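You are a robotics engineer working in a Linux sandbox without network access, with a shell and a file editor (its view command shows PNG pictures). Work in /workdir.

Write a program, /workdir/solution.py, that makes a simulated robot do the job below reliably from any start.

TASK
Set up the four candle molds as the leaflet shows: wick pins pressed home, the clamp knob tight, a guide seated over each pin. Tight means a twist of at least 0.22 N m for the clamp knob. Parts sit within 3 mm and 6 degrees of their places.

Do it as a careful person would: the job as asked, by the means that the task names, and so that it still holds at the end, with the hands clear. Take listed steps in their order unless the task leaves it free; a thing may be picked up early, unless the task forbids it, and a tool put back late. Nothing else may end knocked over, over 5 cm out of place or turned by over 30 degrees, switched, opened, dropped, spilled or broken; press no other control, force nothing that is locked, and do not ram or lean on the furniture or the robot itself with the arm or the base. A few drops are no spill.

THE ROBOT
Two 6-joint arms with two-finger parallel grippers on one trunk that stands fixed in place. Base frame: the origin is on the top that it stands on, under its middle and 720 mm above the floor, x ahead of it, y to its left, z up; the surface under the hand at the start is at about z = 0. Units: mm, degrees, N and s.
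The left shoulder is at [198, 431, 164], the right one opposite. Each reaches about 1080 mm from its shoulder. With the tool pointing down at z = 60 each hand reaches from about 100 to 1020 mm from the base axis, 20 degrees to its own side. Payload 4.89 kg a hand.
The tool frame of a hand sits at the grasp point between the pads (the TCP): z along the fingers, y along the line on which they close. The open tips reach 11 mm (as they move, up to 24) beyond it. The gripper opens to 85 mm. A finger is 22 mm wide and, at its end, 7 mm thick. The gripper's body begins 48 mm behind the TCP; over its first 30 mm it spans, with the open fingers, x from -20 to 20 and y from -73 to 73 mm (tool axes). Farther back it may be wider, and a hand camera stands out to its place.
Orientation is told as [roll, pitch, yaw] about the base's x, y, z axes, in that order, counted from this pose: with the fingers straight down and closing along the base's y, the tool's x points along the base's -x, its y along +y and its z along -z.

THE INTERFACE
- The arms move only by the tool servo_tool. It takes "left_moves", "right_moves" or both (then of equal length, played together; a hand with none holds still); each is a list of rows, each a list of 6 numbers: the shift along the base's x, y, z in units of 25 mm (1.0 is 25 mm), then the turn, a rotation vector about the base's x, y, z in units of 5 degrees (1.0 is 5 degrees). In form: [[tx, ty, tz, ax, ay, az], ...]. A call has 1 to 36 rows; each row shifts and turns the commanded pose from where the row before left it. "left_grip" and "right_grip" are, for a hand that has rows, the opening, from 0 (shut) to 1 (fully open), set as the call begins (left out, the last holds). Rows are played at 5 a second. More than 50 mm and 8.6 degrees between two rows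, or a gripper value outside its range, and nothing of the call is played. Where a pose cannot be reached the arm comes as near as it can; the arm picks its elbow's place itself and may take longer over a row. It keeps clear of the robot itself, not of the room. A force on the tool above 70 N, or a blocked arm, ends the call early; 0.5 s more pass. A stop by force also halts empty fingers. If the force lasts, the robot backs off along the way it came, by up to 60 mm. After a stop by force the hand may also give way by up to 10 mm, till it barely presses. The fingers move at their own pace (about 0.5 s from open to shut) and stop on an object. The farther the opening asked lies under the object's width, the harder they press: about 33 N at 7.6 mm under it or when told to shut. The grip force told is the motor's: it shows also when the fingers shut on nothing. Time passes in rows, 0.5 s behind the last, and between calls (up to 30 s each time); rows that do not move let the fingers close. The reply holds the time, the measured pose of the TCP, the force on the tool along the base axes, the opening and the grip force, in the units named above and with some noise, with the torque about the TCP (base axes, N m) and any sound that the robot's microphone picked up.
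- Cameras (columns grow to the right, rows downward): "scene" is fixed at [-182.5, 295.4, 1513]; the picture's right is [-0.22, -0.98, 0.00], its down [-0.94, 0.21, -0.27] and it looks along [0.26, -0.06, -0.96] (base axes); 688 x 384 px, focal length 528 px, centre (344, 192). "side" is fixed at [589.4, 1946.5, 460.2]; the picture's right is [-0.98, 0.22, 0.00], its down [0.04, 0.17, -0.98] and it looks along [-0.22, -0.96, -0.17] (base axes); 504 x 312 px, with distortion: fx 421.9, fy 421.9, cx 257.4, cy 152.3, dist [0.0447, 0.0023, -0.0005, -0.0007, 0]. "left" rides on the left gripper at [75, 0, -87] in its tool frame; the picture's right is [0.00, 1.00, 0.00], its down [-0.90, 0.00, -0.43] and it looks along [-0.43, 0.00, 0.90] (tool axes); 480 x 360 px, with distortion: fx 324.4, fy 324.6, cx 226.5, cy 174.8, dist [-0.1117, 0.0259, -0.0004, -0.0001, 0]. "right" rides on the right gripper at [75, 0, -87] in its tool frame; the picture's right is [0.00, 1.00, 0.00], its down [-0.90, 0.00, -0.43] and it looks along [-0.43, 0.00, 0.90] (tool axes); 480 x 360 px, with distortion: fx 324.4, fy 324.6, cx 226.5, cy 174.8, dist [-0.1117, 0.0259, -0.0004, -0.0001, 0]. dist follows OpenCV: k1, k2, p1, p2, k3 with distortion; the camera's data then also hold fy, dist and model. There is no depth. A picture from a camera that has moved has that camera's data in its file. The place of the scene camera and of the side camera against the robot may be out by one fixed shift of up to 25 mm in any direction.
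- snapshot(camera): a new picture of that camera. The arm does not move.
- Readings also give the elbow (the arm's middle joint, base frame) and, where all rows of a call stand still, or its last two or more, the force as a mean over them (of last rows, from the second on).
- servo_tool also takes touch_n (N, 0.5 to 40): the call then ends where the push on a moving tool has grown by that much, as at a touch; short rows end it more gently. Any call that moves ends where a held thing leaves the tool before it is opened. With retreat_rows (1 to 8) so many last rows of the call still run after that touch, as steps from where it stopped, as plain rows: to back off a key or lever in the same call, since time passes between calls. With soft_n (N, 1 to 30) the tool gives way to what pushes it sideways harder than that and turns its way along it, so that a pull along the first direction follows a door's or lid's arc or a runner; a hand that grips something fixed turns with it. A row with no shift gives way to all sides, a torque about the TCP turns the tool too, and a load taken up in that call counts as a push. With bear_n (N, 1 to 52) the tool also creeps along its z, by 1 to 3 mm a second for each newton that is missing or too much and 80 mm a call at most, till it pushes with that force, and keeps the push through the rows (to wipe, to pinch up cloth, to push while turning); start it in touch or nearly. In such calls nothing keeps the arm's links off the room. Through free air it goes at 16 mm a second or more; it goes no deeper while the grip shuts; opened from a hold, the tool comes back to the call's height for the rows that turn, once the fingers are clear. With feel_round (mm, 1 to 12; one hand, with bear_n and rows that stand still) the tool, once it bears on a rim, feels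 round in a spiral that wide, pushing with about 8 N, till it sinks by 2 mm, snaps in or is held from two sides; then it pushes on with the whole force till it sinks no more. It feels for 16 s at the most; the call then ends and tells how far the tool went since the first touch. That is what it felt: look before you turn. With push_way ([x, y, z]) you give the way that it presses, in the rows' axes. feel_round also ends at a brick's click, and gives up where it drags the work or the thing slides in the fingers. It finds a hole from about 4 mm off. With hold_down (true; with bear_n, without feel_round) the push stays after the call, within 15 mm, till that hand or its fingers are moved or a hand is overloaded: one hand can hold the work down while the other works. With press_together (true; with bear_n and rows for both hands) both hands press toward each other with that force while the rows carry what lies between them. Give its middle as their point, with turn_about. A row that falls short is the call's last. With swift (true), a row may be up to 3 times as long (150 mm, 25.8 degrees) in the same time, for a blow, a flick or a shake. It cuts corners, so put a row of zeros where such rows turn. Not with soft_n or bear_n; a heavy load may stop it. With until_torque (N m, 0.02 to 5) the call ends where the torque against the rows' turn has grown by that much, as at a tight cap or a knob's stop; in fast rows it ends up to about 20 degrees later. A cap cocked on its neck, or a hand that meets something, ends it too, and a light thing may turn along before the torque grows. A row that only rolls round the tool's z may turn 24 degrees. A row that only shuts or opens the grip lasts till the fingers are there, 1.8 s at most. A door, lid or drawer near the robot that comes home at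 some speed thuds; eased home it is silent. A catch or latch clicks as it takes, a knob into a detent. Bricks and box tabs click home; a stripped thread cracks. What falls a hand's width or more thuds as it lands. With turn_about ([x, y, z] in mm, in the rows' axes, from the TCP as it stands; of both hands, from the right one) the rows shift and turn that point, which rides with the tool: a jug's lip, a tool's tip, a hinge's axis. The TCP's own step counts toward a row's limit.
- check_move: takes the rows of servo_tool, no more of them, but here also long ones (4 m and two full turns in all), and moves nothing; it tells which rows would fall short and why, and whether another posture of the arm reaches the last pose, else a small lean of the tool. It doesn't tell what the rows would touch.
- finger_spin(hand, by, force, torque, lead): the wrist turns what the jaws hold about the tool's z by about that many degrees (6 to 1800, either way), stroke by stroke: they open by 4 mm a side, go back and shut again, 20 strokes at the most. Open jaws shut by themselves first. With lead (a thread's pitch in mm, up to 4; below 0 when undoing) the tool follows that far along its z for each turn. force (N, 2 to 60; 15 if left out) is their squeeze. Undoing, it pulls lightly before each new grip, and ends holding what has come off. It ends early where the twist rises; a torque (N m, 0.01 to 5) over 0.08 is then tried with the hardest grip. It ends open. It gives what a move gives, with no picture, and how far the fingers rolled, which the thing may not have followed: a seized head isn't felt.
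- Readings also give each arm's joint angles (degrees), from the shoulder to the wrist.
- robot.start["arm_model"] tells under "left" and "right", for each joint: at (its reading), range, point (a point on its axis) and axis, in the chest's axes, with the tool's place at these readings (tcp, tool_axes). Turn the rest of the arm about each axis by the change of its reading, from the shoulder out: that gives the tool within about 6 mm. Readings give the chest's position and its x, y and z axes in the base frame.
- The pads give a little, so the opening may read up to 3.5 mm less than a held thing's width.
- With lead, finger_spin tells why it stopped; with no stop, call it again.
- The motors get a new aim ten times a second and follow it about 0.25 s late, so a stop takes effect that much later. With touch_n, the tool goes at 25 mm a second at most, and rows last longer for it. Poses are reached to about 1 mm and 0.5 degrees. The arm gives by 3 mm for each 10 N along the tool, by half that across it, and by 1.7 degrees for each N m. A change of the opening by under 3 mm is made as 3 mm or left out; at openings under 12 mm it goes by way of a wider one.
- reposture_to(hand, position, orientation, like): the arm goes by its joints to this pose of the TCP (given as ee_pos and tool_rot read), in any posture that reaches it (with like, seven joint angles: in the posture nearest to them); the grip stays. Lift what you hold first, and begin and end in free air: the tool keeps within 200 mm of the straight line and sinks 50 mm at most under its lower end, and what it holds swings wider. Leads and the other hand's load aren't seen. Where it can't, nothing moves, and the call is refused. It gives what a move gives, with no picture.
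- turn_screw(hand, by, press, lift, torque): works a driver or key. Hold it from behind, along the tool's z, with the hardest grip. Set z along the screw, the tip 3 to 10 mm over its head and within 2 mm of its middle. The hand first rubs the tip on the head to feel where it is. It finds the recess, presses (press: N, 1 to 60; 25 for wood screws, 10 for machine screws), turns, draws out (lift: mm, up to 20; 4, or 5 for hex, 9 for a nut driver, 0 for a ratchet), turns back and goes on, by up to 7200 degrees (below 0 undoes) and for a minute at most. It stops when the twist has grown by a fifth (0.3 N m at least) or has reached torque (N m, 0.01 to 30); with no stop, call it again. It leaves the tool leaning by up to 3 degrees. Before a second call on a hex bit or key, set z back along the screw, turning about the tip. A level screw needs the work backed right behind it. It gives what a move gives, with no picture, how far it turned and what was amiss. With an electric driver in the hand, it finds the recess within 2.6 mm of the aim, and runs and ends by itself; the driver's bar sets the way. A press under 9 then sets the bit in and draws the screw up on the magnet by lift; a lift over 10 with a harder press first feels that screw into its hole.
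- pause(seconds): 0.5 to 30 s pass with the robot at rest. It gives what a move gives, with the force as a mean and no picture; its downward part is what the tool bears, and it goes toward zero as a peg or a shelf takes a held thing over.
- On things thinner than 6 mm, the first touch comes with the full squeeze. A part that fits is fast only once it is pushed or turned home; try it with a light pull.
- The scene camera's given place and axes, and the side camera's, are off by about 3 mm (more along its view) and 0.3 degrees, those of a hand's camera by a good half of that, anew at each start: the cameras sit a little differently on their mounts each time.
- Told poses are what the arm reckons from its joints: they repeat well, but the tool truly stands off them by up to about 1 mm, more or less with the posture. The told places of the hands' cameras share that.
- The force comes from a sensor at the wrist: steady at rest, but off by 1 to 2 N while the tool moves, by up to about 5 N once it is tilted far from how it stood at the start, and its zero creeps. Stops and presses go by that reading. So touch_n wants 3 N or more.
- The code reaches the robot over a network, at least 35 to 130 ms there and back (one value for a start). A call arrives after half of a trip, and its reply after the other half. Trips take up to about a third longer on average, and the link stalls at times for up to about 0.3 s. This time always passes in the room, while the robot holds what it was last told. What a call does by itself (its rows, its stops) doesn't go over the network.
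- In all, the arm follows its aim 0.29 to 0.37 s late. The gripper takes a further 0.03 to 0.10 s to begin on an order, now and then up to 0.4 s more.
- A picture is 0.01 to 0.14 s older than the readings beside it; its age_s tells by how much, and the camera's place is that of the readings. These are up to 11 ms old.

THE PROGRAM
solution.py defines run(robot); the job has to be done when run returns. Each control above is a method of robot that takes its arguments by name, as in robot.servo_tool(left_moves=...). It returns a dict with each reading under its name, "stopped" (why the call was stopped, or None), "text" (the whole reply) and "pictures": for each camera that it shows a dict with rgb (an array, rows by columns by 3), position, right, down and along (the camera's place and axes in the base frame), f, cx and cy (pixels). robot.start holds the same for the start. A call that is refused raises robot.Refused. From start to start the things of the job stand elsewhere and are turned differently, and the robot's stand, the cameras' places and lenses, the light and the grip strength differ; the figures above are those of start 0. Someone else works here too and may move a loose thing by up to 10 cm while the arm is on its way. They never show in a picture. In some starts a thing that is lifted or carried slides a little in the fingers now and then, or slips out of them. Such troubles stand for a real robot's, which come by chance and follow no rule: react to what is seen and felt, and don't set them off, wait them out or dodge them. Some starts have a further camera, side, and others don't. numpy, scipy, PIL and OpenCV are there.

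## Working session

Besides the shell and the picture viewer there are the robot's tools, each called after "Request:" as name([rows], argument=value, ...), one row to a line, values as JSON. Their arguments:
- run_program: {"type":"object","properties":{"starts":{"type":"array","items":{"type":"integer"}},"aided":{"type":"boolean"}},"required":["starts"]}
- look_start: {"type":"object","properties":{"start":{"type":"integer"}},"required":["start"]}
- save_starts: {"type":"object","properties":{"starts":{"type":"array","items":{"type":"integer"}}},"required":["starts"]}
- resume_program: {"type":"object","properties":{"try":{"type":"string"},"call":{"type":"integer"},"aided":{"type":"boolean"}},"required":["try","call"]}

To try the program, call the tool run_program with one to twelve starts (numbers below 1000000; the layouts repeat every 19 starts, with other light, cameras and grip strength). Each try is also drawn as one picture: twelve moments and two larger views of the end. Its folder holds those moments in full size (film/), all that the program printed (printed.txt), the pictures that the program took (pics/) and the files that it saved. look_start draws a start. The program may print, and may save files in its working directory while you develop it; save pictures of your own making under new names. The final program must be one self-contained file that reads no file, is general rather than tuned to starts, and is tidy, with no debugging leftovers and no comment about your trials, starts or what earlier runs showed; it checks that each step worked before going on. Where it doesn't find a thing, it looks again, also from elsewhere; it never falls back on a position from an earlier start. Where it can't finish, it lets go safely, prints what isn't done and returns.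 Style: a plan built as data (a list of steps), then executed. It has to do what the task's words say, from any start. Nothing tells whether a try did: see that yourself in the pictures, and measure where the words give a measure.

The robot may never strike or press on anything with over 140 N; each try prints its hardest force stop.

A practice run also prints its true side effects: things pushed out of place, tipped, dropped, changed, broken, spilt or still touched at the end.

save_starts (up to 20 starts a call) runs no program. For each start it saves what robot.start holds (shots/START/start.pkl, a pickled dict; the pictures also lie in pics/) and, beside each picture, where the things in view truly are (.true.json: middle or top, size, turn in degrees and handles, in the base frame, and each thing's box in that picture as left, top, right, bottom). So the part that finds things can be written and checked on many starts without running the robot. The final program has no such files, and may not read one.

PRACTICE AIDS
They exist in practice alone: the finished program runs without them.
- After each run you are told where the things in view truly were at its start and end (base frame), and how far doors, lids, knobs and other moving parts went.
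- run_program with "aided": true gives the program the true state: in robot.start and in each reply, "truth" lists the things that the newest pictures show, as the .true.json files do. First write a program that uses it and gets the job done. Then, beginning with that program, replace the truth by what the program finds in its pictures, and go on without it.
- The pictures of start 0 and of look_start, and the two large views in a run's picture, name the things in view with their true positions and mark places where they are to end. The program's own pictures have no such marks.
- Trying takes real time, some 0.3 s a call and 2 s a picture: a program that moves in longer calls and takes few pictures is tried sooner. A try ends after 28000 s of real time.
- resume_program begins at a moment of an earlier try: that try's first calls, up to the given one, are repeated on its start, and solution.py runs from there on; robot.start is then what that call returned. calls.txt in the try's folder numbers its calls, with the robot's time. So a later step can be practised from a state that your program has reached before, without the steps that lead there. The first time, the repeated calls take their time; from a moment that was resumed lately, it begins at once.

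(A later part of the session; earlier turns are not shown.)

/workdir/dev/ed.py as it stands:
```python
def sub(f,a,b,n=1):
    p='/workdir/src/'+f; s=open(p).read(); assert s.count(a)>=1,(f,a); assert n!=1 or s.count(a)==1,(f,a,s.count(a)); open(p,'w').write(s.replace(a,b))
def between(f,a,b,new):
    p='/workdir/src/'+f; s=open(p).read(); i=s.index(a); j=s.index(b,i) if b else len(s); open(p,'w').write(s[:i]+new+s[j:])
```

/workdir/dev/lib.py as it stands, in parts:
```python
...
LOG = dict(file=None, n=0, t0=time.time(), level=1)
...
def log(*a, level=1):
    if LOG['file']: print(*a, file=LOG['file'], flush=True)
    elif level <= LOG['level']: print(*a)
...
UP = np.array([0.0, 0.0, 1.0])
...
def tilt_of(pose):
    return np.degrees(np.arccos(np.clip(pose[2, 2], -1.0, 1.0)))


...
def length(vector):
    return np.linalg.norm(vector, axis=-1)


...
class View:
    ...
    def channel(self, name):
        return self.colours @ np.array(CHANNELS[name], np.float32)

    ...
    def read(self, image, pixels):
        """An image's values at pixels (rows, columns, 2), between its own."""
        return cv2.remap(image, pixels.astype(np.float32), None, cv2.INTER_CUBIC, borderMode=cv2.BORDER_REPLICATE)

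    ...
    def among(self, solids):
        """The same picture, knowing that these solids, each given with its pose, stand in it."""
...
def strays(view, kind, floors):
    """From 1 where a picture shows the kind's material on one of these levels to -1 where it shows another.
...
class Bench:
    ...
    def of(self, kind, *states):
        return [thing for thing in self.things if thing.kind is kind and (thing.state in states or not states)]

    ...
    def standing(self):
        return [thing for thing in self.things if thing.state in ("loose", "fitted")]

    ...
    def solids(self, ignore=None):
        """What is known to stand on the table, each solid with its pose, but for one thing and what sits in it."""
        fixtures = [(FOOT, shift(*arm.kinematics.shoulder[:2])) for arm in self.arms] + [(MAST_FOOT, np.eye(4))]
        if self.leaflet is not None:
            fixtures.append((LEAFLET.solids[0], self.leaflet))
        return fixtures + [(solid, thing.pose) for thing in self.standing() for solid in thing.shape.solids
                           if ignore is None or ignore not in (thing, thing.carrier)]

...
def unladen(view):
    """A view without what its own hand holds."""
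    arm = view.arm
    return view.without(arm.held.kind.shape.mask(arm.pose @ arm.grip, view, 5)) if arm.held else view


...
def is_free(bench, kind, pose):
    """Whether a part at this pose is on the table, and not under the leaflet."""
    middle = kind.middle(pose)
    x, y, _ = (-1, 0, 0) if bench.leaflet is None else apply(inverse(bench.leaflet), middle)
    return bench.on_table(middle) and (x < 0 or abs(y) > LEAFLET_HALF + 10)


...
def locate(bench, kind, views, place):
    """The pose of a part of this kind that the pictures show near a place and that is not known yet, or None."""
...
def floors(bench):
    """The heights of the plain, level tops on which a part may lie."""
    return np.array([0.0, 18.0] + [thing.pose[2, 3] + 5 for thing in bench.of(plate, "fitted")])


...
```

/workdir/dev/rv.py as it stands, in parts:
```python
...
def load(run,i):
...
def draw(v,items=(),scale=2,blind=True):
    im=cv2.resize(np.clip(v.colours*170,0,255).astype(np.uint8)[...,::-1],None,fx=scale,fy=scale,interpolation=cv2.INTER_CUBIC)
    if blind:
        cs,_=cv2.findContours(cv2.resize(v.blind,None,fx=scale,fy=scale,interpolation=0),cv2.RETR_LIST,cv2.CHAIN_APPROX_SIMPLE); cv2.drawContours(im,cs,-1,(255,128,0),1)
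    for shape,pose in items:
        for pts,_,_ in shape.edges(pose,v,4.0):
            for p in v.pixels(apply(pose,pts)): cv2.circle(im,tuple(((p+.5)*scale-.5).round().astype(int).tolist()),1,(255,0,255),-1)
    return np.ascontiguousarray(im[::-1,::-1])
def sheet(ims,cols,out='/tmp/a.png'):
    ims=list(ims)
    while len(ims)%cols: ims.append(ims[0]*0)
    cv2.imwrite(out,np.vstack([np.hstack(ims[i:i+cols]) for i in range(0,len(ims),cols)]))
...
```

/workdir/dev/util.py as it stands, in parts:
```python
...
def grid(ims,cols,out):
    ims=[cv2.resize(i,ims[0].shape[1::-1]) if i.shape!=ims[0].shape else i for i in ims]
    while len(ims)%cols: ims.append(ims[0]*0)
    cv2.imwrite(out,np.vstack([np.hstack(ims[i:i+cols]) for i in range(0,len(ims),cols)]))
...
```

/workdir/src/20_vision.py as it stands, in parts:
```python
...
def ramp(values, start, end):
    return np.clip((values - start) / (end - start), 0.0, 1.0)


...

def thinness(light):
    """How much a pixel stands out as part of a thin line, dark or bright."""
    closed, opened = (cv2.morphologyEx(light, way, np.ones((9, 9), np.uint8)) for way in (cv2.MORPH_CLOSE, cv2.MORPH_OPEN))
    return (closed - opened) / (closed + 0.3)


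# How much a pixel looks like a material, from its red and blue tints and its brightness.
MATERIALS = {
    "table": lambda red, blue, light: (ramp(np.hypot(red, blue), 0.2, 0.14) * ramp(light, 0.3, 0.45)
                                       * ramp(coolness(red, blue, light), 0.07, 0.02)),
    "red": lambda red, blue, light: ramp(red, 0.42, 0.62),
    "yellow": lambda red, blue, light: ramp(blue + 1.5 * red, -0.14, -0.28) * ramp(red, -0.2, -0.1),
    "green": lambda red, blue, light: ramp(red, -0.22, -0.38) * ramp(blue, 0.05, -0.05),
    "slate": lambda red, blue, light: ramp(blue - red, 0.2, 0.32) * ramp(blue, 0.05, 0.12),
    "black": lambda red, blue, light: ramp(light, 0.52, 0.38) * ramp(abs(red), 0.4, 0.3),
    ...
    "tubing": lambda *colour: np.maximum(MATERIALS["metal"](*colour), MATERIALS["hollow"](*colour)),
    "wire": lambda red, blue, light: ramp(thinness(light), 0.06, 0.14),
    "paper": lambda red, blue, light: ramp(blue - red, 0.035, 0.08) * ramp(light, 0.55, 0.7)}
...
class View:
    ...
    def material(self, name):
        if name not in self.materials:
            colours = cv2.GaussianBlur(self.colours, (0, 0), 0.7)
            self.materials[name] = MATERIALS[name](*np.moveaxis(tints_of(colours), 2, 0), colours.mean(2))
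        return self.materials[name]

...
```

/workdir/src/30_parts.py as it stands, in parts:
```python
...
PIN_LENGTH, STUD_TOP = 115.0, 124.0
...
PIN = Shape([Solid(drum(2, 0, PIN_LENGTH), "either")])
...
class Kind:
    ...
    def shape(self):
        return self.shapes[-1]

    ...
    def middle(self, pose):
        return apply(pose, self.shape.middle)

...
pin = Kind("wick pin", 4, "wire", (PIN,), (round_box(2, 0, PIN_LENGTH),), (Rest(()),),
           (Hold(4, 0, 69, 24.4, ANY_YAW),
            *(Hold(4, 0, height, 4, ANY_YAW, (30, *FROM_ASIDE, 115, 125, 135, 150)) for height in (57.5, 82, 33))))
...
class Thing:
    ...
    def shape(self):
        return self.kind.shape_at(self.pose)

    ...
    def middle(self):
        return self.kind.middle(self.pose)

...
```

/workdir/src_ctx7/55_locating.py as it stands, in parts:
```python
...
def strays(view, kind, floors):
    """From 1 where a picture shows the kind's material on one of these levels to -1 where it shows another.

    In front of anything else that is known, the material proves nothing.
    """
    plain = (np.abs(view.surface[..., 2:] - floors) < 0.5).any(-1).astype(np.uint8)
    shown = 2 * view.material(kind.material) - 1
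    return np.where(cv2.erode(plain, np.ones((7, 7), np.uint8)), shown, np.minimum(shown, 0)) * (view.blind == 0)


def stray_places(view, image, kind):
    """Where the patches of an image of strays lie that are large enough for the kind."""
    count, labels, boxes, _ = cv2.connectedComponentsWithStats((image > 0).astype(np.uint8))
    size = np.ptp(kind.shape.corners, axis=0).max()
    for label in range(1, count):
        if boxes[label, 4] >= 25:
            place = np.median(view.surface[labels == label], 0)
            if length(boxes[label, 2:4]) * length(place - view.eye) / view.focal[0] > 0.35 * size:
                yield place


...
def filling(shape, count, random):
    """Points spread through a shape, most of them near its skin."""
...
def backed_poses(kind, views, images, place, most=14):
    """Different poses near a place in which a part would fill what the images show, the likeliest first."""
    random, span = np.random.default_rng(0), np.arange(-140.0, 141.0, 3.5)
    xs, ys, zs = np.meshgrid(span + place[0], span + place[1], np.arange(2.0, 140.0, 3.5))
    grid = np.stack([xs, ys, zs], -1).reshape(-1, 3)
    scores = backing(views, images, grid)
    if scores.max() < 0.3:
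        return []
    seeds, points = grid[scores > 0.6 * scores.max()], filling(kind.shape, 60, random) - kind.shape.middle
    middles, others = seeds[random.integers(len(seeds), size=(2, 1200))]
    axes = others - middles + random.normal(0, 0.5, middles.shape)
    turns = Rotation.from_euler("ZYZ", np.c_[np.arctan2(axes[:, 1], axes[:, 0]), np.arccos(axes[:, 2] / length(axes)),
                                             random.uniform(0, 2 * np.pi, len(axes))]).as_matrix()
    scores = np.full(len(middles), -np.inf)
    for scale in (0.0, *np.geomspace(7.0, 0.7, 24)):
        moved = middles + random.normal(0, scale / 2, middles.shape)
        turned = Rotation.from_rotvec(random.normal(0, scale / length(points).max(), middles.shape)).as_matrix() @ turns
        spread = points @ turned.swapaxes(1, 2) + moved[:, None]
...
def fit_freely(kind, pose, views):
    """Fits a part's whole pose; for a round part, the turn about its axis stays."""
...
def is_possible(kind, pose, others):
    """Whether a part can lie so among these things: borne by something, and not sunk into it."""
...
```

```bash
cd /workdir/dev; cat > t_pin.py <<'E'
from rv import *
import re
lib.LOG['level']=0
def cases():
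    for run in sorted(r.split('/')[-2] for r in glob.glob('../runs/0[23]*_start*/log.txt')):
        if run<'029': continue
        t=open(f'../runs/{run}/log.txt').read().splitlines()
        for i,l in enumerate(t):
            if l.startswith('  examine'):
                idx=[]
                for m in t[i+1:]:
                    if m.startswith('  [v'): idx.append(int(m.split()[0][2:]))
                    else: break
                place=np.array([float(x) for x in re.findall(r'-?\d+',l)])
                st=pickle.load(open(f'../runs/{run}/v{idx[-1]:03d}.pkl','rb'))['state'] if idx else None
                if st and any(x[0]=='wick pin' and x[1]=='lost' for x in st['things']): yield run,idx,place
def get(run,idx):
    L=[load(run,i) for i in idx]; b=L[-1][0]; vs=[unladen(l[2]) for l in L]
    known=[t.middle for t in b.of(pin) if t.state!='lost']
    tr={tuple(t['centre']):t for v in vs for t in v.truth or [] if t['name']=='wick pin' and all(length(t['centre']-k)>8 for k in known)}
    return b,vs,list(tr.values())
if __name__=='__main__':
    for n,(run,idx,place) in enumerate(cases()):
        if len(sys.argv)>1 and str(n) not in sys.argv[1:]: continue
        b,vs,tr=get(run,idx); out=[]; lib.log=lambda *a,**k:out.append(a); t0=time.process_time()
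        pose=locate(b,pin,vs,place)
        print(n,run,idx,place[:2],'true',[(t['centre'],t['tilt'],t['yaw']) for t in tr],'\n    ->',None if pose is None else (pin.middle(pose).round(1),round(tilt_of(pose),1),round(np.degrees(np.arctan2(pose[1,2],pose[0,2])),1)),[o[2:] for o in out if 'backed' in o[0]],[o[4:7] for o in out if 'fit' in o[0]][:2],'%.1fs'%(time.process_time()-t0),flush=True)
        if len(sys.argv)==2: sheet([draw(v,[] if pose is None else [(PIN,pose)]) for v in vs],2)
E
OMP_NUM_THREADS=1 python3 t_pin.py | cut -c1-220
```

```text
0 029_start19 [212, 213, 214, 215] [240. 163.] true [([215.0, 147.0, 79.0], 32, -155.0)] 
    -> (array([217.6, 149.3,  73.2]), np.float64(32.2), np.float64(-148.0)) [(25, array([0.23, 0.21, 0.21]))] [(0.92, 0.89, 201), (0.93, 0.85, 189)] 0.8s
1 029_start19 [219, 220, 221, 222] [240. 163.] true [([241.0, 164.0, 79.0], 0, -170.0)] 
    -> None [(12, array([0.06, 0.05, 0.05]))] [] 0.6s
2 029_start19 [225, 226, 227, 228] [472. 134.] true [([241.0, 164.0, 79.0], 0, -170.0)] 
    -> None [(11, array([0.02, 0.01, 0.  ]))] [] 0.6s
3 029_start19 [230, 231, 232] [133. 193.] true [([241.0, 164.0, 79.0], 0, -170.0)] 
    -> (array([240.8, 163.6,  77.7]), np.float64(0.0), np.float64(59.1)) [(5, array([0.19, 0.17, 0.14]))] [(0.86, 0.82, 187)] 0.5s
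4 029_start19 [233, 234, 235, 236] [375. 191.] true [([241.0, 164.0, 79.0], 0, -170.0)] 
    -> (array([240.7, 163.4,  77.9]), np.float64(179.8), np.float64(-26.9)) [(7, array([0.2 , 0.17, 0.17]))] [(0.86, 0.76, 181), (0.85, 0.76, 181)] 0.7s
5 029_start24 [65, 66, 67, 68] [303. -52.] true [] 
    -> (array([299.5, -54.8,  61.2]), np.float64(2.4), np.float64(-137.6)) [(10, array([0.18, 0.18, 0.15]))] [(0.89, 0.73, 194)] 0.6s
6 029_start24 [71, 72, 73, 74] [520.  97.] true [] 
    -> (array([520.8,  64.2,   5.6]), np.float64(93.6), np.float64(86.1)) [(18, array([0.21, 0.18, 0.18]))] [(0.75, 0.95, 256), (0.73, 1.0, 275)] 0.8s
7 029_start24 [77, 78, 79, 80] [524.  75.] true [] 
    -> None [(3, array([0.08, 0.04, 0.04]))] [] 0.6s
8 029_start24 [83, 84, 85, 86] [433. 180.] true [] 
    -> None [(3, array([-0.09, -0.09, -0.09]))] [] 0.7s
9 029_start24 [87, 88, 89, 90] [ 484. -120.] true [] 
    -> None [(19, array([0.23, 0.21, 0.2 ]))] [(0.89, 0.68, 187), (0.87, 0.71, 196)] 0.7s
10 029_start24 [92, 93] [31. 80.] true [] 
    -> None [(8, array([0.22, 0.2 , 0.2 ]))] [(0.64, 1.0, 67), (0.58, 0.16, 12)] 0.4s
11 029_start24 [95, 96, 97, 98] [365. 243.] true [] 
    -> None [(11, array([-0.12, -0.15, -0.16]))] [] 0.7s
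12 029_start24 [104, 105, 106, 107] [565. -16.] true [] 
    -> None [(42, array([0.25, 0.24, 0.22]))] [(0.89, 0.75, 209), (0.86, 0.74, 209)] 0.8s
13 029_start24 [109, 110, 111, 112] [235. 123.] true [] 
    -> None [] [] 0.4s
14 029_start24 [115, 116] [ 625. -408.] true [] 
    -> None [(152, array([0.52, 0.5 , 0.45]))] [(0.8, 0.5, 121), (0.74, 0.61, 134)] 0.6s
15 029_start24 [122, 123, 124, 125] [524.  75.] true [] 
    -> None [(3, array([-0.11, -0.11, -0.12]))] [] 0.6s
16 029_start24 [128, 129, 130, 131] [431. 181.] true [] 
    -> None [(84, array([0.27, 0.25, 0.25]))] [(0.49, 0.42, 103), (0.47, 0.38, 102)] 1.1s
17 029_start24 [132, 133, 134, 135] [ 483. -118.] true [] 
    -> None [(19, array([0.2 , 0.18, 0.16]))] [(0.87, 0.71, 197)] 0.6s
18 029_start24 [138, 139, 140, 141] [363. 225.] true [] 
    -> None [(16, array([-0.02, -0.02, -0.04]))] [] 0.7s
19 029_start24 [142, 143, 144] [532. 358.] true [] 
    -> None [(22, array([0.34, 0.34, 0.31]))] [(0.66, 0.52, 117), (0.65, 0.57, 119)] 0.8s
20 029_start24 [150, 151, 152, 153] [563. -16.] true [] 
    -> None [(42, array([0.17, 0.16, 0.14]))] [(0.85, 0.63, 179)] 0.6s
21 029_start24 [156, 157, 158, 159] [558. 414.] true [] 
    -> None [(22, array([0.25, 0.21, 0.21]))] [(0.6, 0.23, 89), (0.62, 0.04, 13)] 0.7s
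22 029_start24 [161, 162] [ 624. -408.] true [] 
    -> None [(201, array([0.56, 0.53, 0.47]))] [(0.83, 0.65, 95), (0.71, 0.6, 133)] 0.5s
23 029_start25 [40, 41, 42, 43] [212.  -2.] true [([219.0, 50.0, 29.0], 100, 10.0)] 
    -> None [(9, array([0.09, 0.08, 0.08]))] [] 0.6s
24 029_start25 [44, 45, 46, 47] [212.  -2.] true [([219.0, 50.0, 29.0], 100, 10.0)] 
    -> (array([218.1,  50.4,  30.2]), np.float64(99.7), np.float64(85.7)) [(9, array([0.16, 0.15, 0.14]))] [(0.89, 0.99, 309)] 0.7s
25 029_start25 [50, 51, 52, 53] [226.  51.] true [([219.0, 50.0, 29.0], 100, 10.0)] 
    -> None [(10, array([-0.03, -0.03, -0.03]))] [] 0.7s
26 029_start25 [55, 56, 57, 58] [573. -62.] true [([219.0, 50.0, 29.0], 100, 10.0)] 
    -> None [(32, array([-0.05, -0.08, -0.08]))] [] 0.6s
27 029_start25 [60, 61, 62, 63] [544.  88.] true [([219.0, 50.0, 29.0], 100, 10.0)] 
    -> None [(2, array([-0.16, -0.25, -0.26]))] [] 0.6s
28 029_start25 [65, 66, 67, 68] [367. 136.] true [([219.0, 50.0, 29.0], 100, 10.0)] 
    -> None [(4, array([-0.05, -0.05, -0.07]))] [] 0.7s
29 029_start25 [69, 70, 71, 72] [452. -21.] true [([219.0, 50.0, 29.0], 100, 10.0)] 
    -> None [(12, array([ 0.01,  0.  , -0.04]))] [] 0.6s
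30 029_start25 [73, 74, 75, 76] [546. 173.] true [([219.0, 50.0, 29.0], 100, 10.0)] 
    -> None [(421, array([0.38, 0.35, 0.33]))] [(0.75, 0.43, 103), (0.56, 0.33, 79)] 1.0s
31 029_start25 [78, 79, 80, 81] [240. 111.] true [([219.0, 50.0, 29.0], 100, 10.0)] 
    -> None [(12, array([0.07, 0.05, 0.04]))] [] 0.7s
32 029_start25 [83, 84, 85, 86] [397.  21.] true [([219.0, 50.0, 29.0], 100, 10.0)] 
    -> None [(9, array([-0.22, -0.23, -0.24]))] [] 0.6s
33 029_start25 [90, 91] [ 625. -410.] true [([219.0, 50.0, 29.0], 100, 10.0)] 
    -> None [(171, array([0.41, 0.4 , 0.38]))] [(0.72, 0.56, 123), (0.69, 0.59, 124)] 0.5s
34 029_start25 [93, 94, 95, 96] [542.   0.] true [([219.0, 50.0, 29.0], 100, 10.0)] 
    -> None [(9, array([0.15, 0.15, 0.14]))] [(0.96, 0.56, 141), (0.85, 0.55, 140)] 0.7s
35 029_start25 [97, 98, 99, 100] [547. 229.] true [([219.0, 50.0, 29.0], 100, 10.0)] 
    -> None [] [] 0.4s
36 029_start25 [105, 106] [117. 542.] true [([219.0, 50.0, 29.0], 100, 10.0)] 
    -> None [(15, array([0., 0., 0.]))] [] 0.3s
37 029_start30 [42, 43, 44, 45] [ 297. -224.] true [([318.0, -319.0, 11.0], 100, -170.0)] 
    -> None [(2, array([0., 0., 0.]))] [] 0.7s
38 029_start30 [48, 49, 50, 51] [ 315. -293.] true [([318.0, -319.0, 11.0], 100, -170.0)] 
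    -> None [(3, array([-0.03, -0.04, -0.06]))] [] 0.7s
39 029_start30 [52, 53, 54, 55] [ 556. -268.] true [([318.0, -319.0, 11.0], 100, -170.0)] 
    -> None [] [] 0.4s
40 029_start30 [58, 59, 60, 61] [ 559. -377.] true [([318.0, -319.0, 11.0], 100, -170.0)] 
    -> None [(15, array([0.05, 0.04, 0.04]))] [] 0.6s
41 029_start30 [62, 63, 64, 65] [547. -47.] true [([318.0, -319.0, 11.0], 100, -170.0)] 
    -> None [(16, array([0.13, 0.12, 0.12]))] [] 0.6s
42 029_start30 [67, 68, 69, 70] [ 381. -442.] true [([318.0, -319.0, 11.0], 100, -170.0)] 
    -> None [(19, array([0.14, 0.14, 0.12]))] [] 0.6s
43 029_start30 [71, 72, 73, 74] [ 592. -437.] true [([318.0, -319.0, 11.0], 100, -170.0)] 
    -> None [(36, array([0.13, 0.12, 0.12]))] [] 0.6s
44 029_start30 [76, 77, 78] [ 330. -357.] true [([318.0, -319.0, 11.0], 100, -170.0)] 
    -> None [(11, array([0.08, 0.07, 0.07]))] [] 0.5s
45 029_start30 [80, 81, 82] [ -57. -312.] true [([318.0, -319.0, 11.0], 100, -170.0)] 
    -> None [(21, array([-0.04, -0.08, -0.09]))] [] 0.5s
46 029_start30 [86, 87, 88, 89] [ 554. -214.] true [([318.0, -319.0, 11.0], 100, -170.0)] 
    -> None [] [] 0.4s
47 029_start30 [92, 93] [123. 504.] true [([318.0, -319.0, 11.0], 100, -170.0)] 
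    -> None [(298, array([0.42, 0.39, 0.39]))] [(0.88, 1.0, 127), (0.64, 0.88, 69)] 0.6s
48 029_start30 [96, 97, 98] [613.  -5.] true [] 
    -> None [(51, array([0.55, 0.54, 0.54]))] [(0.81, 0.6, 97), (0.8, 0.63, 99)] 0.9s
49 029_start30 [99, 100, 101] [505. 506.] true [] 
    -> None [(107, array([0.59, 0.55, 0.53]))] [(0.69, 0.68, 122), (0.66, 0.62, 116)] 0.8s
50 029_start30 [103, 104, 105] [228. 506.] true [] 
    -> None [(88, array([0.26, 0.26, 0.26]))] [(0.62, 0.5, 136), (0.61, 0.52, 136)] 0.9s
51 029_start30 [107, 108, 109, 110] [421. 504.] true [] 
    -> None [(16, array([-0.03, -0.03, -0.04]))] [] 0.6s
52 029_start30 [112, 113, 114, 115] [ 297. -224.] true [([318.0, -319.0, 11.0], 100, -170.0)] 
    -> None [(1, array([0., 0., 0.]))] [] 0.7s
53 029_start30 [118, 119, 120, 121] [547. -44.] true [([318.0, -319.0, 11.0], 100, -170.0)] 
    -> None [(17, array([-0.01, -0.02, -0.02]))] [] 0.6s
54 029_start30 [122, 123, 124] [ 321. -322.] true [([318.0, -319.0, 11.0], 100, -170.0)] 
    -> None [(13, array([-0.  , -0.  , -0.01]))] [] 0.5s
55 029_start30 [125, 126, 127] [ 556. -264.] true [([318.0, -319.0, 11.0], 100, -170.0)] 
    -> None [(2660, array([0.33, 0.33, 0.33]))] [(0.93, 0.47, 109), (0.75, 0.17, 32)] 0.8s
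56 029_start30 [130, 131, 132, 133] [ 560. -393.] true [([318.0, -319.0, 11.0], 100, -170.0)] 
    -> None [(14, array([0.09, 0.07, 0.03]))] [] 0.6s
57 029_start30 [135, 136, 137, 138] [ 379. -442.] true [([318.0, -319.0, 11.0], 100, -170.0)] 
    -> None [(17, array([0.12, 0.11, 0.09]))] [] 0.6s
58 029_start30 [139, 140, 141, 142] [ 593. -438.] true [([318.0, -319.0, 11.0], 100, -170.0)] 
    -> None [(46, array([0.11, 0.1 , 0.1 ]))] [] 0.6s
59 029_start30 [145, 146, 147] [ -57. -318.] true [([318.0, -319.0, 11.0], 100, -170.0)] 
    -> None [(16, array([ 0.01,  0.  , -0.01]))] [] 0.5s
60 029_start30 [152, 153, 154, 155] [447. 506.] true [] 
    -> None [(44, array([ 0.08, -0.  , -0.01]))] [] 0.6s
61 029_start30 [157, 158] [123. 504.] true [] 
    -> None [(300, array([0.48, 0.47, 0.38]))] [(0.69, 1.0, 106), (0.57, 0.74, 110)] 0.6s
62 029_start30 [161, 162, 163] [504. 507.] true [] 
    -> None [(93, array([0.55, 0.52, 0.49]))] [(0.82, 0.75, 141), (0.81, 0.74, 140)] 0.8s
63 029_start30 [165, 166, 167] [230. 505.] true [] 
    -> None [(94, array([0.3 , 0.3 , 0.29]))] [(0.8, 0.49, 133), (0.6, 0.7, 198)] 0.8s
64 029_start31 [51, 52, 53, 54] [231. 150.] true [] 
    -> None [(26, array([0.08, 0.08, 0.08]))] [] 0.7s
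65 029_start31 [58, 59, 60, 61] [413. 179.] true [] 
    -> None [(13, array([-0.35, -0.38, -0.39]))] [] 0.7s
66 029_start31 [62, 63] [ -2. 342.] true [] 
    -> None [(132, array([0.51, 0.47, 0.45]))] [(0.73, 0.86, 100), (0.57, 1.0, 123)] 0.6s
67 029_start31 [66, 67, 68, 69] [362. 210.] true [] 
    -> (array([238.6, 140.5,  19.3]), np.float64(92.1), np.float64(-2.0)) [(16, array([0.18, 0.13, 0.12]))] [(0.72, 0.88, 274)] 0.7s
68 029_start31 [72, 73, 74, 75] [239. 141.] true [] 
    -> (array([252.7, 141. ,  19.1]), np.float64(87.4), np.float64(178.6)) [(35, array([0.17, 0.11, 0.1 ]))] [(0.67, 0.98, 278)] 0.7s
69 029_start31 [78, 79, 80] [268. 322.] true [] 
    -> None [(7, array([0.01, 0.01, 0.01]))] [] 0.5s
70 029_start31 [81, 82, 83, 84] [530. 196.] true [] 
    -> None [(7, array([-0.31, -0.36, -0.4 ]))] [] 0.6s
71 029_start31 [85, 86, 87, 88] [411. 174.] true [] 
    -> None [(22, array([-0.44, -0.45, -0.45]))] [] 0.7s
72 029_start31 [92, 93, 94, 95] [362. 277.] true [] 
    -> None [(10, array([0., 0., 0.]))] [] 0.7s
73 029_start31 [96, 97, 98, 99] [561. -57.] true [] 
    -> None [(10, array([-0.1 , -0.15, -0.15]))] [] 0.6s
74 029_start31 [105, 106, 107, 108] [ 382. -168.] true [] 
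    -> None [(14, array([-0.2 , -0.21, -0.21]))] [] 0.6s
75 029_start31 [109, 110, 111] [ 257. -323.] true [] 
    -> None [(15, array([0.1 , 0.04, 0.04]))] [] 0.5s
76 029_start31 [115, 116] [ 626. -411.] true [] 
    -> None [(182, array([0.46, 0.43, 0.4 ]))] [(0.82, 0.47, 110), (0.76, 0.55, 119)] 0.6s
77 029_start31 [121, 122, 123, 124] [555.  -5.] true [] 
    -> None [(658, array([0.24, 0.24, 0.24]))] [(0.68, 0.14, 40), (0.73, 0.11, 30)] 1.0s
78 029_start31 [125, 126, 127, 128] [239. 141.] true [] 
    -> None [(34, array([0.08, 0.06, 0.06]))] [] 0.7s
79 029_start31 [131, 132, 133, 134] [412. 174.] true [] 
    -> None [(15, array([ 0.  ,  0.  , -0.04]))] [] 0.7s
80 029_start31 [138, 139, 140, 141] [360. 224.] true [] 
    -> None [(21, array([0.1 , 0.1 , 0.08]))] [] 0.7s
81 029_start31 [142, 143, 144, 145] [560. -46.] true [] 
    -> None [(27, array([0.2 , 0.19, 0.18]))] [(0.93, 0.49, 140), (0.74, 0.43, 107)] 0.7s
82 029_start31 [147, 148, 149, 150] [534. 146.] true [] 
    -> None [(13, array([ 0.05,  0.02, -0.01]))] [] 0.7s
83 029_start31 [151, 152, 153, 154] [549.  41.] true [] 
    -> None [(2, array([0., 0., 0.]))] [] 0.6s
84 029_start31 [159, 160, 161, 162] [ 382. -170.] true [] 
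    -> None [(18, array([-0.19, -0.2 , -0.2 ]))] [] 0.6s
85 029_start31 [166, 167] [ 625. -410.] true [] 
    -> None [(169, array([0.49, 0.48, 0.46]))] [(0.81, 0.49, 114), (0.8, 0.48, 113)] 0.6s
```

```bash
cd /workdir/dev; cat > /tmp/o.py <<'E'
import sys; sys.path.insert(0,'/workdir/dev')
from rv import *
def wire(colours,K=15,k=5):
    levels=np.clip(cv2.GaussianBlur(colours,(0,0),1.0)*150,0,255)
    off=levels-cv2.GaussianBlur(cv2.medianBlur(levels.round().astype(np.uint8),K).astype(np.float32),(0,0),0.5)
    E=cv2.GaussianBlur((off**2).sum(2),(0,0),1.8)
    return E/(cv2.dilate(E,np.ones((7,7),np.uint8))+k*np.percentile(E,30))
ims=[]
for run,j in (('029_start25',40),('029_start30',49),('029_start31',51),('029_start30',48),('029_start30',50),('029_start24',66)):
    b,arm,v=load(run,j); v2=v.among(b.solids()); v2.materials['wire']=w=wire(v.colours); s=strays(v2,pin,floors(b))
    g=lambda a:cv2.cvtColor(np.clip(a*255,0,255).astype(np.uint8)[::-1,::-1].copy(),cv2.COLOR_GRAY2BGR)
    ims+=[g(s/2+.5)]
sheet(ims,3)
E
OMP_NUM_THREADS=1 python3 /tmp/o.py
```

```text
(no output)
```

View /tmp/a.png

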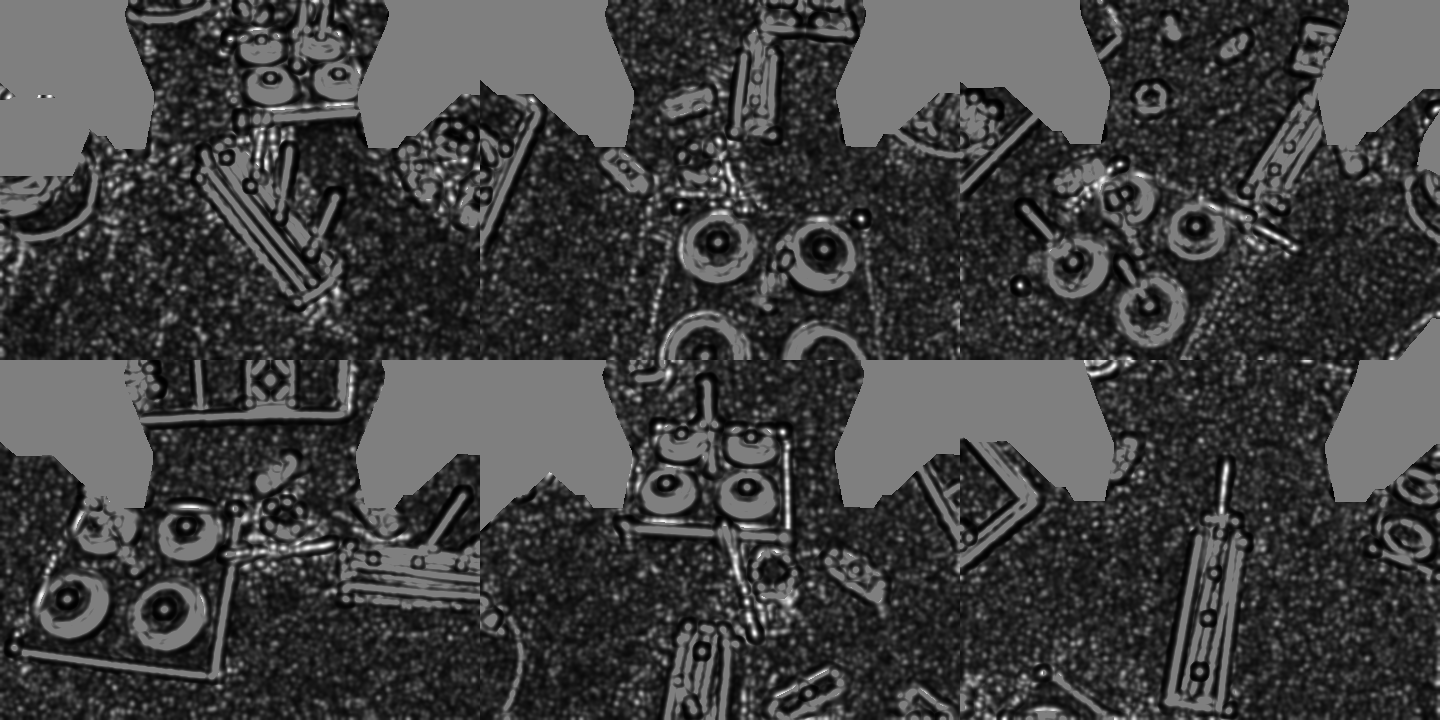

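```bash
cd /workdir/dev; cat > /tmp/o.py <<'E'
import sys; sys.path.insert(0,'/workdir/dev')
from rv import *
def lines(light,lam=8,sa=2.3,sl=6):
    y,x=np.mgrid[-14:15,-14:15]; out=[]
    for a in np.arange(12)*np.pi/12:
        al,ac=x*np.cos(a)+y*np.sin(a),y*np.cos(a)-x*np.sin(a)
        g=np.exp(-.5*((al/sl)**2+(ac/sa)**2)); g/=g.sum()
        ev=g*np.cos(2*np.pi*ac/lam); ev-=g*ev.sum(); od=g*np.sin(2*np.pi*ac/lam); od-=g*ac*(od*ac).sum()/(g*ac*ac).sum()
        out.append(np.hypot(cv2.filter2D(light,-1,ev),cv2.filter2D(light,-1,od)))
    return np.array(out)
ims=[]
for run,j in (('029_start25',40),('029_start30',49),('029_start31',51),('029_start30',48),('029_start30',50),('029_start24',66)):
    b,arm,v=load(run,j); v2=v.among(b.solids()); t0=time.time(); R=lines(np.log(v.channel('light')+.2)); m=R.max(0); nz=np.percentile(m,30); print(nz,time.time()-t0)
    v2.materials['wire']=m/(cv2.dilate(m,np.ones((7,7),np.uint8))+2*nz); s=strays(v2,pin,floors(b))
    g=lambda a:cv2.cvtColor(np.clip(a*255,0,255).astype(np.uint8)[::-1,::-1].copy(),cv2.COLOR_GRAY2BGR)
    ims+=[g(s/2+.5),g(m/nz/12)]
sheet(ims,4)
E
OMP_NUM_THREADS=1 python3 /tmp/o.py
```

```text
0.00134224 0.21564245223999023
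0.002043261 0.21364879608154297
0.0026121777 0.20171570777893066
0.0020378497 0.2049877643585205
0.002019164 0.20538043975830078
0.0016485774 0.20444750785827637
```

View /tmp/a.png

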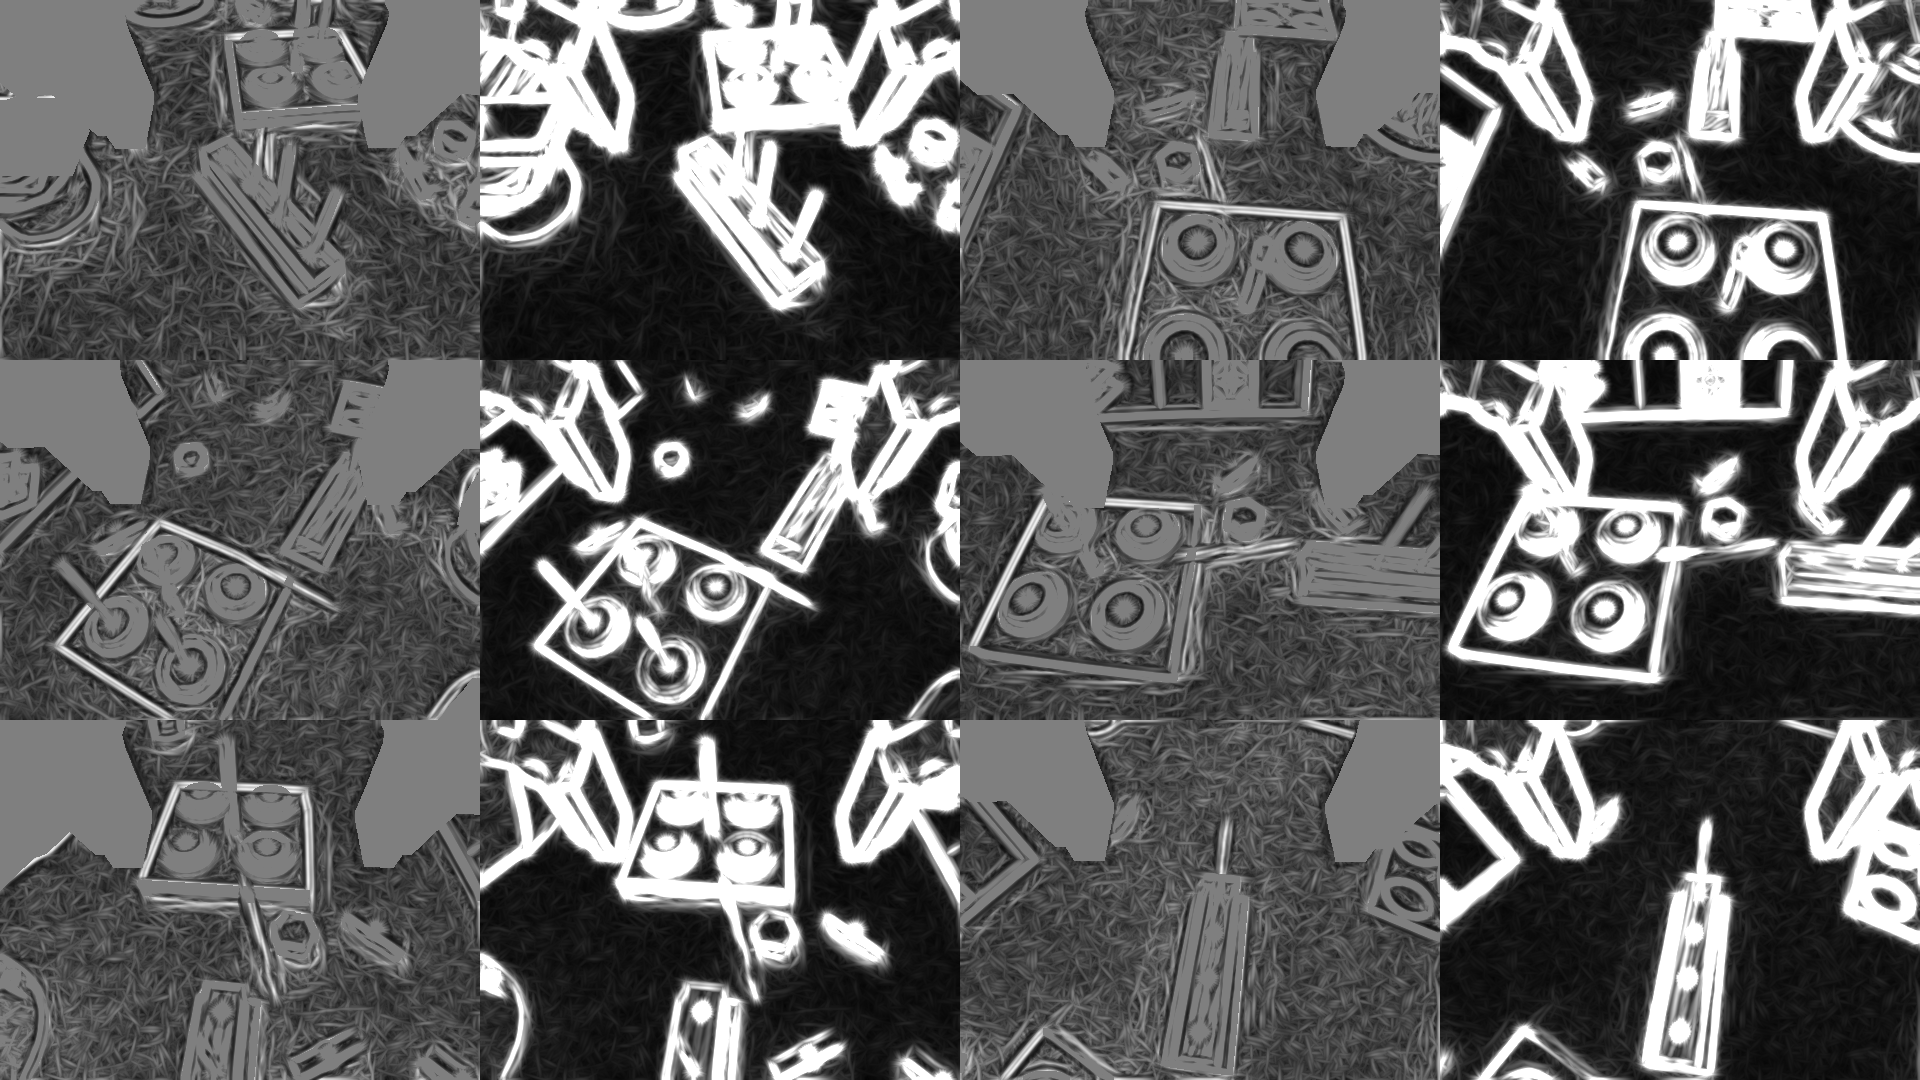

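```bash
cd /workdir; python3 - <<'E'
import sys; sys.path.insert(0,'dev')
from ed import *
between('20_vision.py','def thinness(light):','# How much a pixel looks like','''def thinness(light):
    """How clearly a pixel lies on the middle of a thin line, dark or bright, from 0 to 1."""
    image, (y, x), strength = np.log(light + 0.2), np.mgrid[-14:15, -14:15], 0 * light
    for angle in np.radians(range(0, 180, 15)):
        lengthwise, across = x * np.cos(angle) + y * np.sin(angle), y * np.cos(angle) - x * np.sin(angle)
        window = np.exp(-0.5 * ((lengthwise / 6) ** 2 + (across / 2.3) ** 2))
        even, odd = window * np.cos(across * np.pi / 4), window * np.sin(across * np.pi / 4)
        even -= window * even.sum() / window.sum()
        odd -= window * across * (odd * across).sum() / (window * across ** 2).sum()
        strength = np.maximum(strength, np.hypot(cv2.filter2D(image, -1, even), cv2.filter2D(image, -1, odd)))
    return strength / (cv2.dilate(strength, np.ones((7, 7), np.uint8)) + 4 * max(np.percentile(strength, 30), 0.05))


''')
sub('20_vision.py','ramp(thinness(light), 0.06, 0.14)','ramp(thinness(light), 0.15, 0.85)')
between('55_locating.py','    plain = (np.abs','def stray_places','''    plain = sum(cv2.erode((abs(view.surface[..., 2] - floor) < 0.5).astype(np.uint8), np.ones((9, 9), np.uint8))
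                for floor in floors)
    shown = 2 * view.material(kind.material) - 1
    return np.where(plain, shown, np.minimum(shown, 0)) * (view.blind == 0)


''')
sub('55_locating.py','''    seeds, points = grid[scores > 0.6 * scores.max()], filling(kind.shape, 60, random) - kind.shape.middle
''','''    points = np.outer(np.linspace(0, PIN_LENGTH, 60), UP) if kind is pin else filling(kind.shape, 60, random)
    seeds, points = grid[scores > 0.6 * scores.max()], points - kind.shape.middle
''')
E
dev/build.sh; cd dev; cat > /tmp/o.py <<'E'
import sys; sys.path.insert(0,'/workdir/dev')
from t_pin import *
TRUE={'19a':((215,147,79),32),'19':((241,164,79),0),'24':((299.7,-54.5,62.5),0),'25':((219,50,29),100),'30':((318,-319,11),100),'31':((245,141,19),90)}
neg=[]
for n,(run,idx,place) in enumerate(cases()):
    if n%2!=int(sys.argv[1]): continue
    b,vs,tr=get(run,idx); out=[]; lib.log=lambda *a,**k:out.append(a)
    vs=[v.among(b.solids()) for v in vs]; ims=[strays(v,pin,floors(b)) for v in vs]
    P=backed_poses(pin,vs,ims,place); sc=out[0][3][0] if out else 0
    T=TRUE['19a' if n==0 else run[-2:]]; near=np.abs(T[0][:2]-place[:2]).max()<130
    if near or (P and length(pin.middle(P[0])-T[0])<20):
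        f=P and fit_freely(pin,P[0],vs)
        print(n,run[-2:],len(vs),'d%.0f'%length(T[0][:2]-place[:2]),sc,P and ((pin.middle(P[0])-T[0]).round(1),round(tilt_of(P[0]),1)),'| edge',P and ((pin.middle(f.pose)-T[0]).round(1),round(tilt_of(f.pose),1),round(f.match,2)))
    elif P: neg.append((n,len(vs),float(sc),pin.middle(P[0]).round().tolist(),bool(is_possible(pin,P[0],b.standing()) and is_free(b,pin,P[0]))))
print([x[:4] for x in neg if x[4]]); print([x[2] for x in neg if not x[4]])
E
(OMP_NUM_THREADS=1 python3 /tmp/o.py 0 > /tmp/off1.txt 2>&1 &) ; OMP_NUM_THREADS=1 python3 /tmp/o.py 1 | sed 's/np.float[0-9]*//g;s/array//g'; sleep 5; sed 's/np.float[0-9]*//g;s/array//g' /tmp/off1.txt
```

```text
1 19 4 d1 0.2 (([-0.2, -1.2, -0.2]), (1.5)) | edge (([-0.3, -0.3,  0.4]), (0.2), 0.83)
3 19 3 d112 0.38 (([-249.4,  -86.4,    5.9]), (41.3)) | edge (([-245.2,  -89.5,    8.5]), (40.8), 0.46)
5 24 4 d4 0.33 (([ 0.4, -0.1,  3.1]), (2.3)) | edge (([-0.2, -0.3, -1.1]), (2.4), 0.89)
23 25 4 d52 0.38 (([-0.5,  1.4,  1.4]), (98.5)) | edge (([-0.8,  0. ,  1.3]), (99.7), 0.9)
25 25 4 d7 0.33 (([-1.5, -9.2,  2.4]), (98.6)) | edge (([-1.7, -6.5,  2.7]), (99.6), 0.91)
31 25 4 d65 0.3 (([-1.5,  1.2,  1.3]), (101.5)) | edge (([-1.4,  0.5,  1.5]), (99.5), 0.94)
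37 30 4 d97 0.39 (([ 63.2, 104.5,  -9.2]), (88.8)) | edge (([ 60.2, 110.7, -11. ]), (85.5), 0.67)
57 30 4 d137 0.36 (([ 2.6,  2.9, -9.8]), (90.9)) | edge (([ 1.1, -0.2,  0.6]), (100.5), 0.89)
67 31 4 d136 0.45 (([119.7, 103.9, -17.4]), (91.0)) | edge (([116.9, 110.2, -16.4]), (89.6), 0.81)
[(11, 4, 0.47, [368.0, 191.0, 2.0]), (33, 2, 0.78, [579.0, -497.0, 5.0]), (35, 4, 0.26, [545.0, 145.0, 9.0]), (41, 4, 0.45, [550.0, -91.0, 2.0]), (55, 3, 0.57, [555.0, -210.0, 6.0]), (65, 4, 0.63, [364.0, 245.0, 2.0]), (71, 4, 0.24, [366.0, 231.0, 1.0]), (73, 4, 0.48, [560.0, -35.0, 6.0]), (77, 4, 0.28, [540.0, 119.0, 10.0]), (79, 4, 0.65, [366.0, 229.0, 2.0]), (83, 4, 0.37, [546.0, 76.0, 5.0])]
[0.64, 0.62, 0.55, 0.63, 0.64, 0.23, 0.4, 0.64, 0.79, 0.99, 0.87, 0.41, 0.66, 0.79, 0.87, 0.52, 0.41, 0.88]
0 19 4 d30 0.31 (([ 1.7,  1.8, -4.3]), (32.5)) | edge (([ 0. ,  0.7, -1. ]), (32.1), 0.9)
24 25 4 d52 0.31 (([-1.4, -7.4,  2.5]), (99.4)) | edge (([-1.2, -3.5,  1.9]), (99.7), 0.86)
38 30 4 d26 0.39 (([ 66.6, 140.6,  -6.8]), (89.5)) | edge (([ 63.3, 136. ,  -6.7]), (88.9), 0.58)
42 30 4 d138 0.33 (([ 4. , -3. , -9.3]), (91.3)) | edge (([ 1.2, -0.6,  0.6]), (100.6), 0.86)
44 30 3 d40 0.38 (([ 0.6,  0.5, -2. ]), (81.2)) | edge (([1.2, 0.2, 0.4]), (80.0), 0.77)
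52 30 4 d97 0.33 (([ 0.4,  2.7, -0.7]), (80.0)) | edge (([ 1.2, -0.2,  0.6]), (79.8), 0.75)
54 30 3 d4 0.45 (([62.6, 99.3, -1.8]), (94.4)) | edge (([ 59. , 100.8,  -9.2]), (92.2), 0.73)
64 31 4 d17 0.28 (([-45.6,   2.5,  -1.6]), (87.9)) | edge (([-51.6,   1.9,   2. ]), (89.5), 0.89)
68 31 4 d6 0.37 (([-50.3,   3.7,  -1.1]), (91.9)) | edge (([-51. ,   1.8,   2.1]), (90.1), 0.9)
78 31 4 d6 0.32 (([-42.2,   2. ,  -0.1]), (91.1)) | edge (([-38. ,   1.2,   1.8]), (90.5), 0.89)
80 31 4 d142 0.48 (([120.3,  89.7, -17.6]), (90.2)) | edge (([119.1,  84.6, -15.8]), (92.1), 0.81)
[(2, 4, 0.66, [377.0, 171.0, 0.0]), (4, 4, 0.36, [378.0, 174.0, 6.0]), (16, 4, 0.71, [366.0, 206.0, 2.0]), (18, 4, 0.47, [367.0, 212.0, 2.0]), (22, 2, 0.97, [541.0, -499.0, 2.0]), (28, 4, 0.48, [363.0, 192.0, 1.0]), (30, 4, 0.6, [546.0, 155.0, 6.0]), (32, 4, 0.18, [367.0, 161.0, 3.0]), (40, 4, 0.37, [561.0, -372.0, 6.0]), (46, 4, 0.29, [554.0, -211.0, 9.0]), (56, 4, 0.42, [561.0, -358.0, 5.0]), (60, 4, 0.89, [515.0, 500.0, 4.0]), (70, 4, 0.46, [541.0, 113.0, 8.0]), (72, 4, 0.49, [366.0, 235.0, 2.0]), (76, 2, 0.83, [532.0, -496.0, 6.0])]
[0.58, 0.95, 0.52, 0.98, 0.5, 0.41, 0.47, 0.93, 0.65, 0.9, 0.41, 0.97, 0.86]
```

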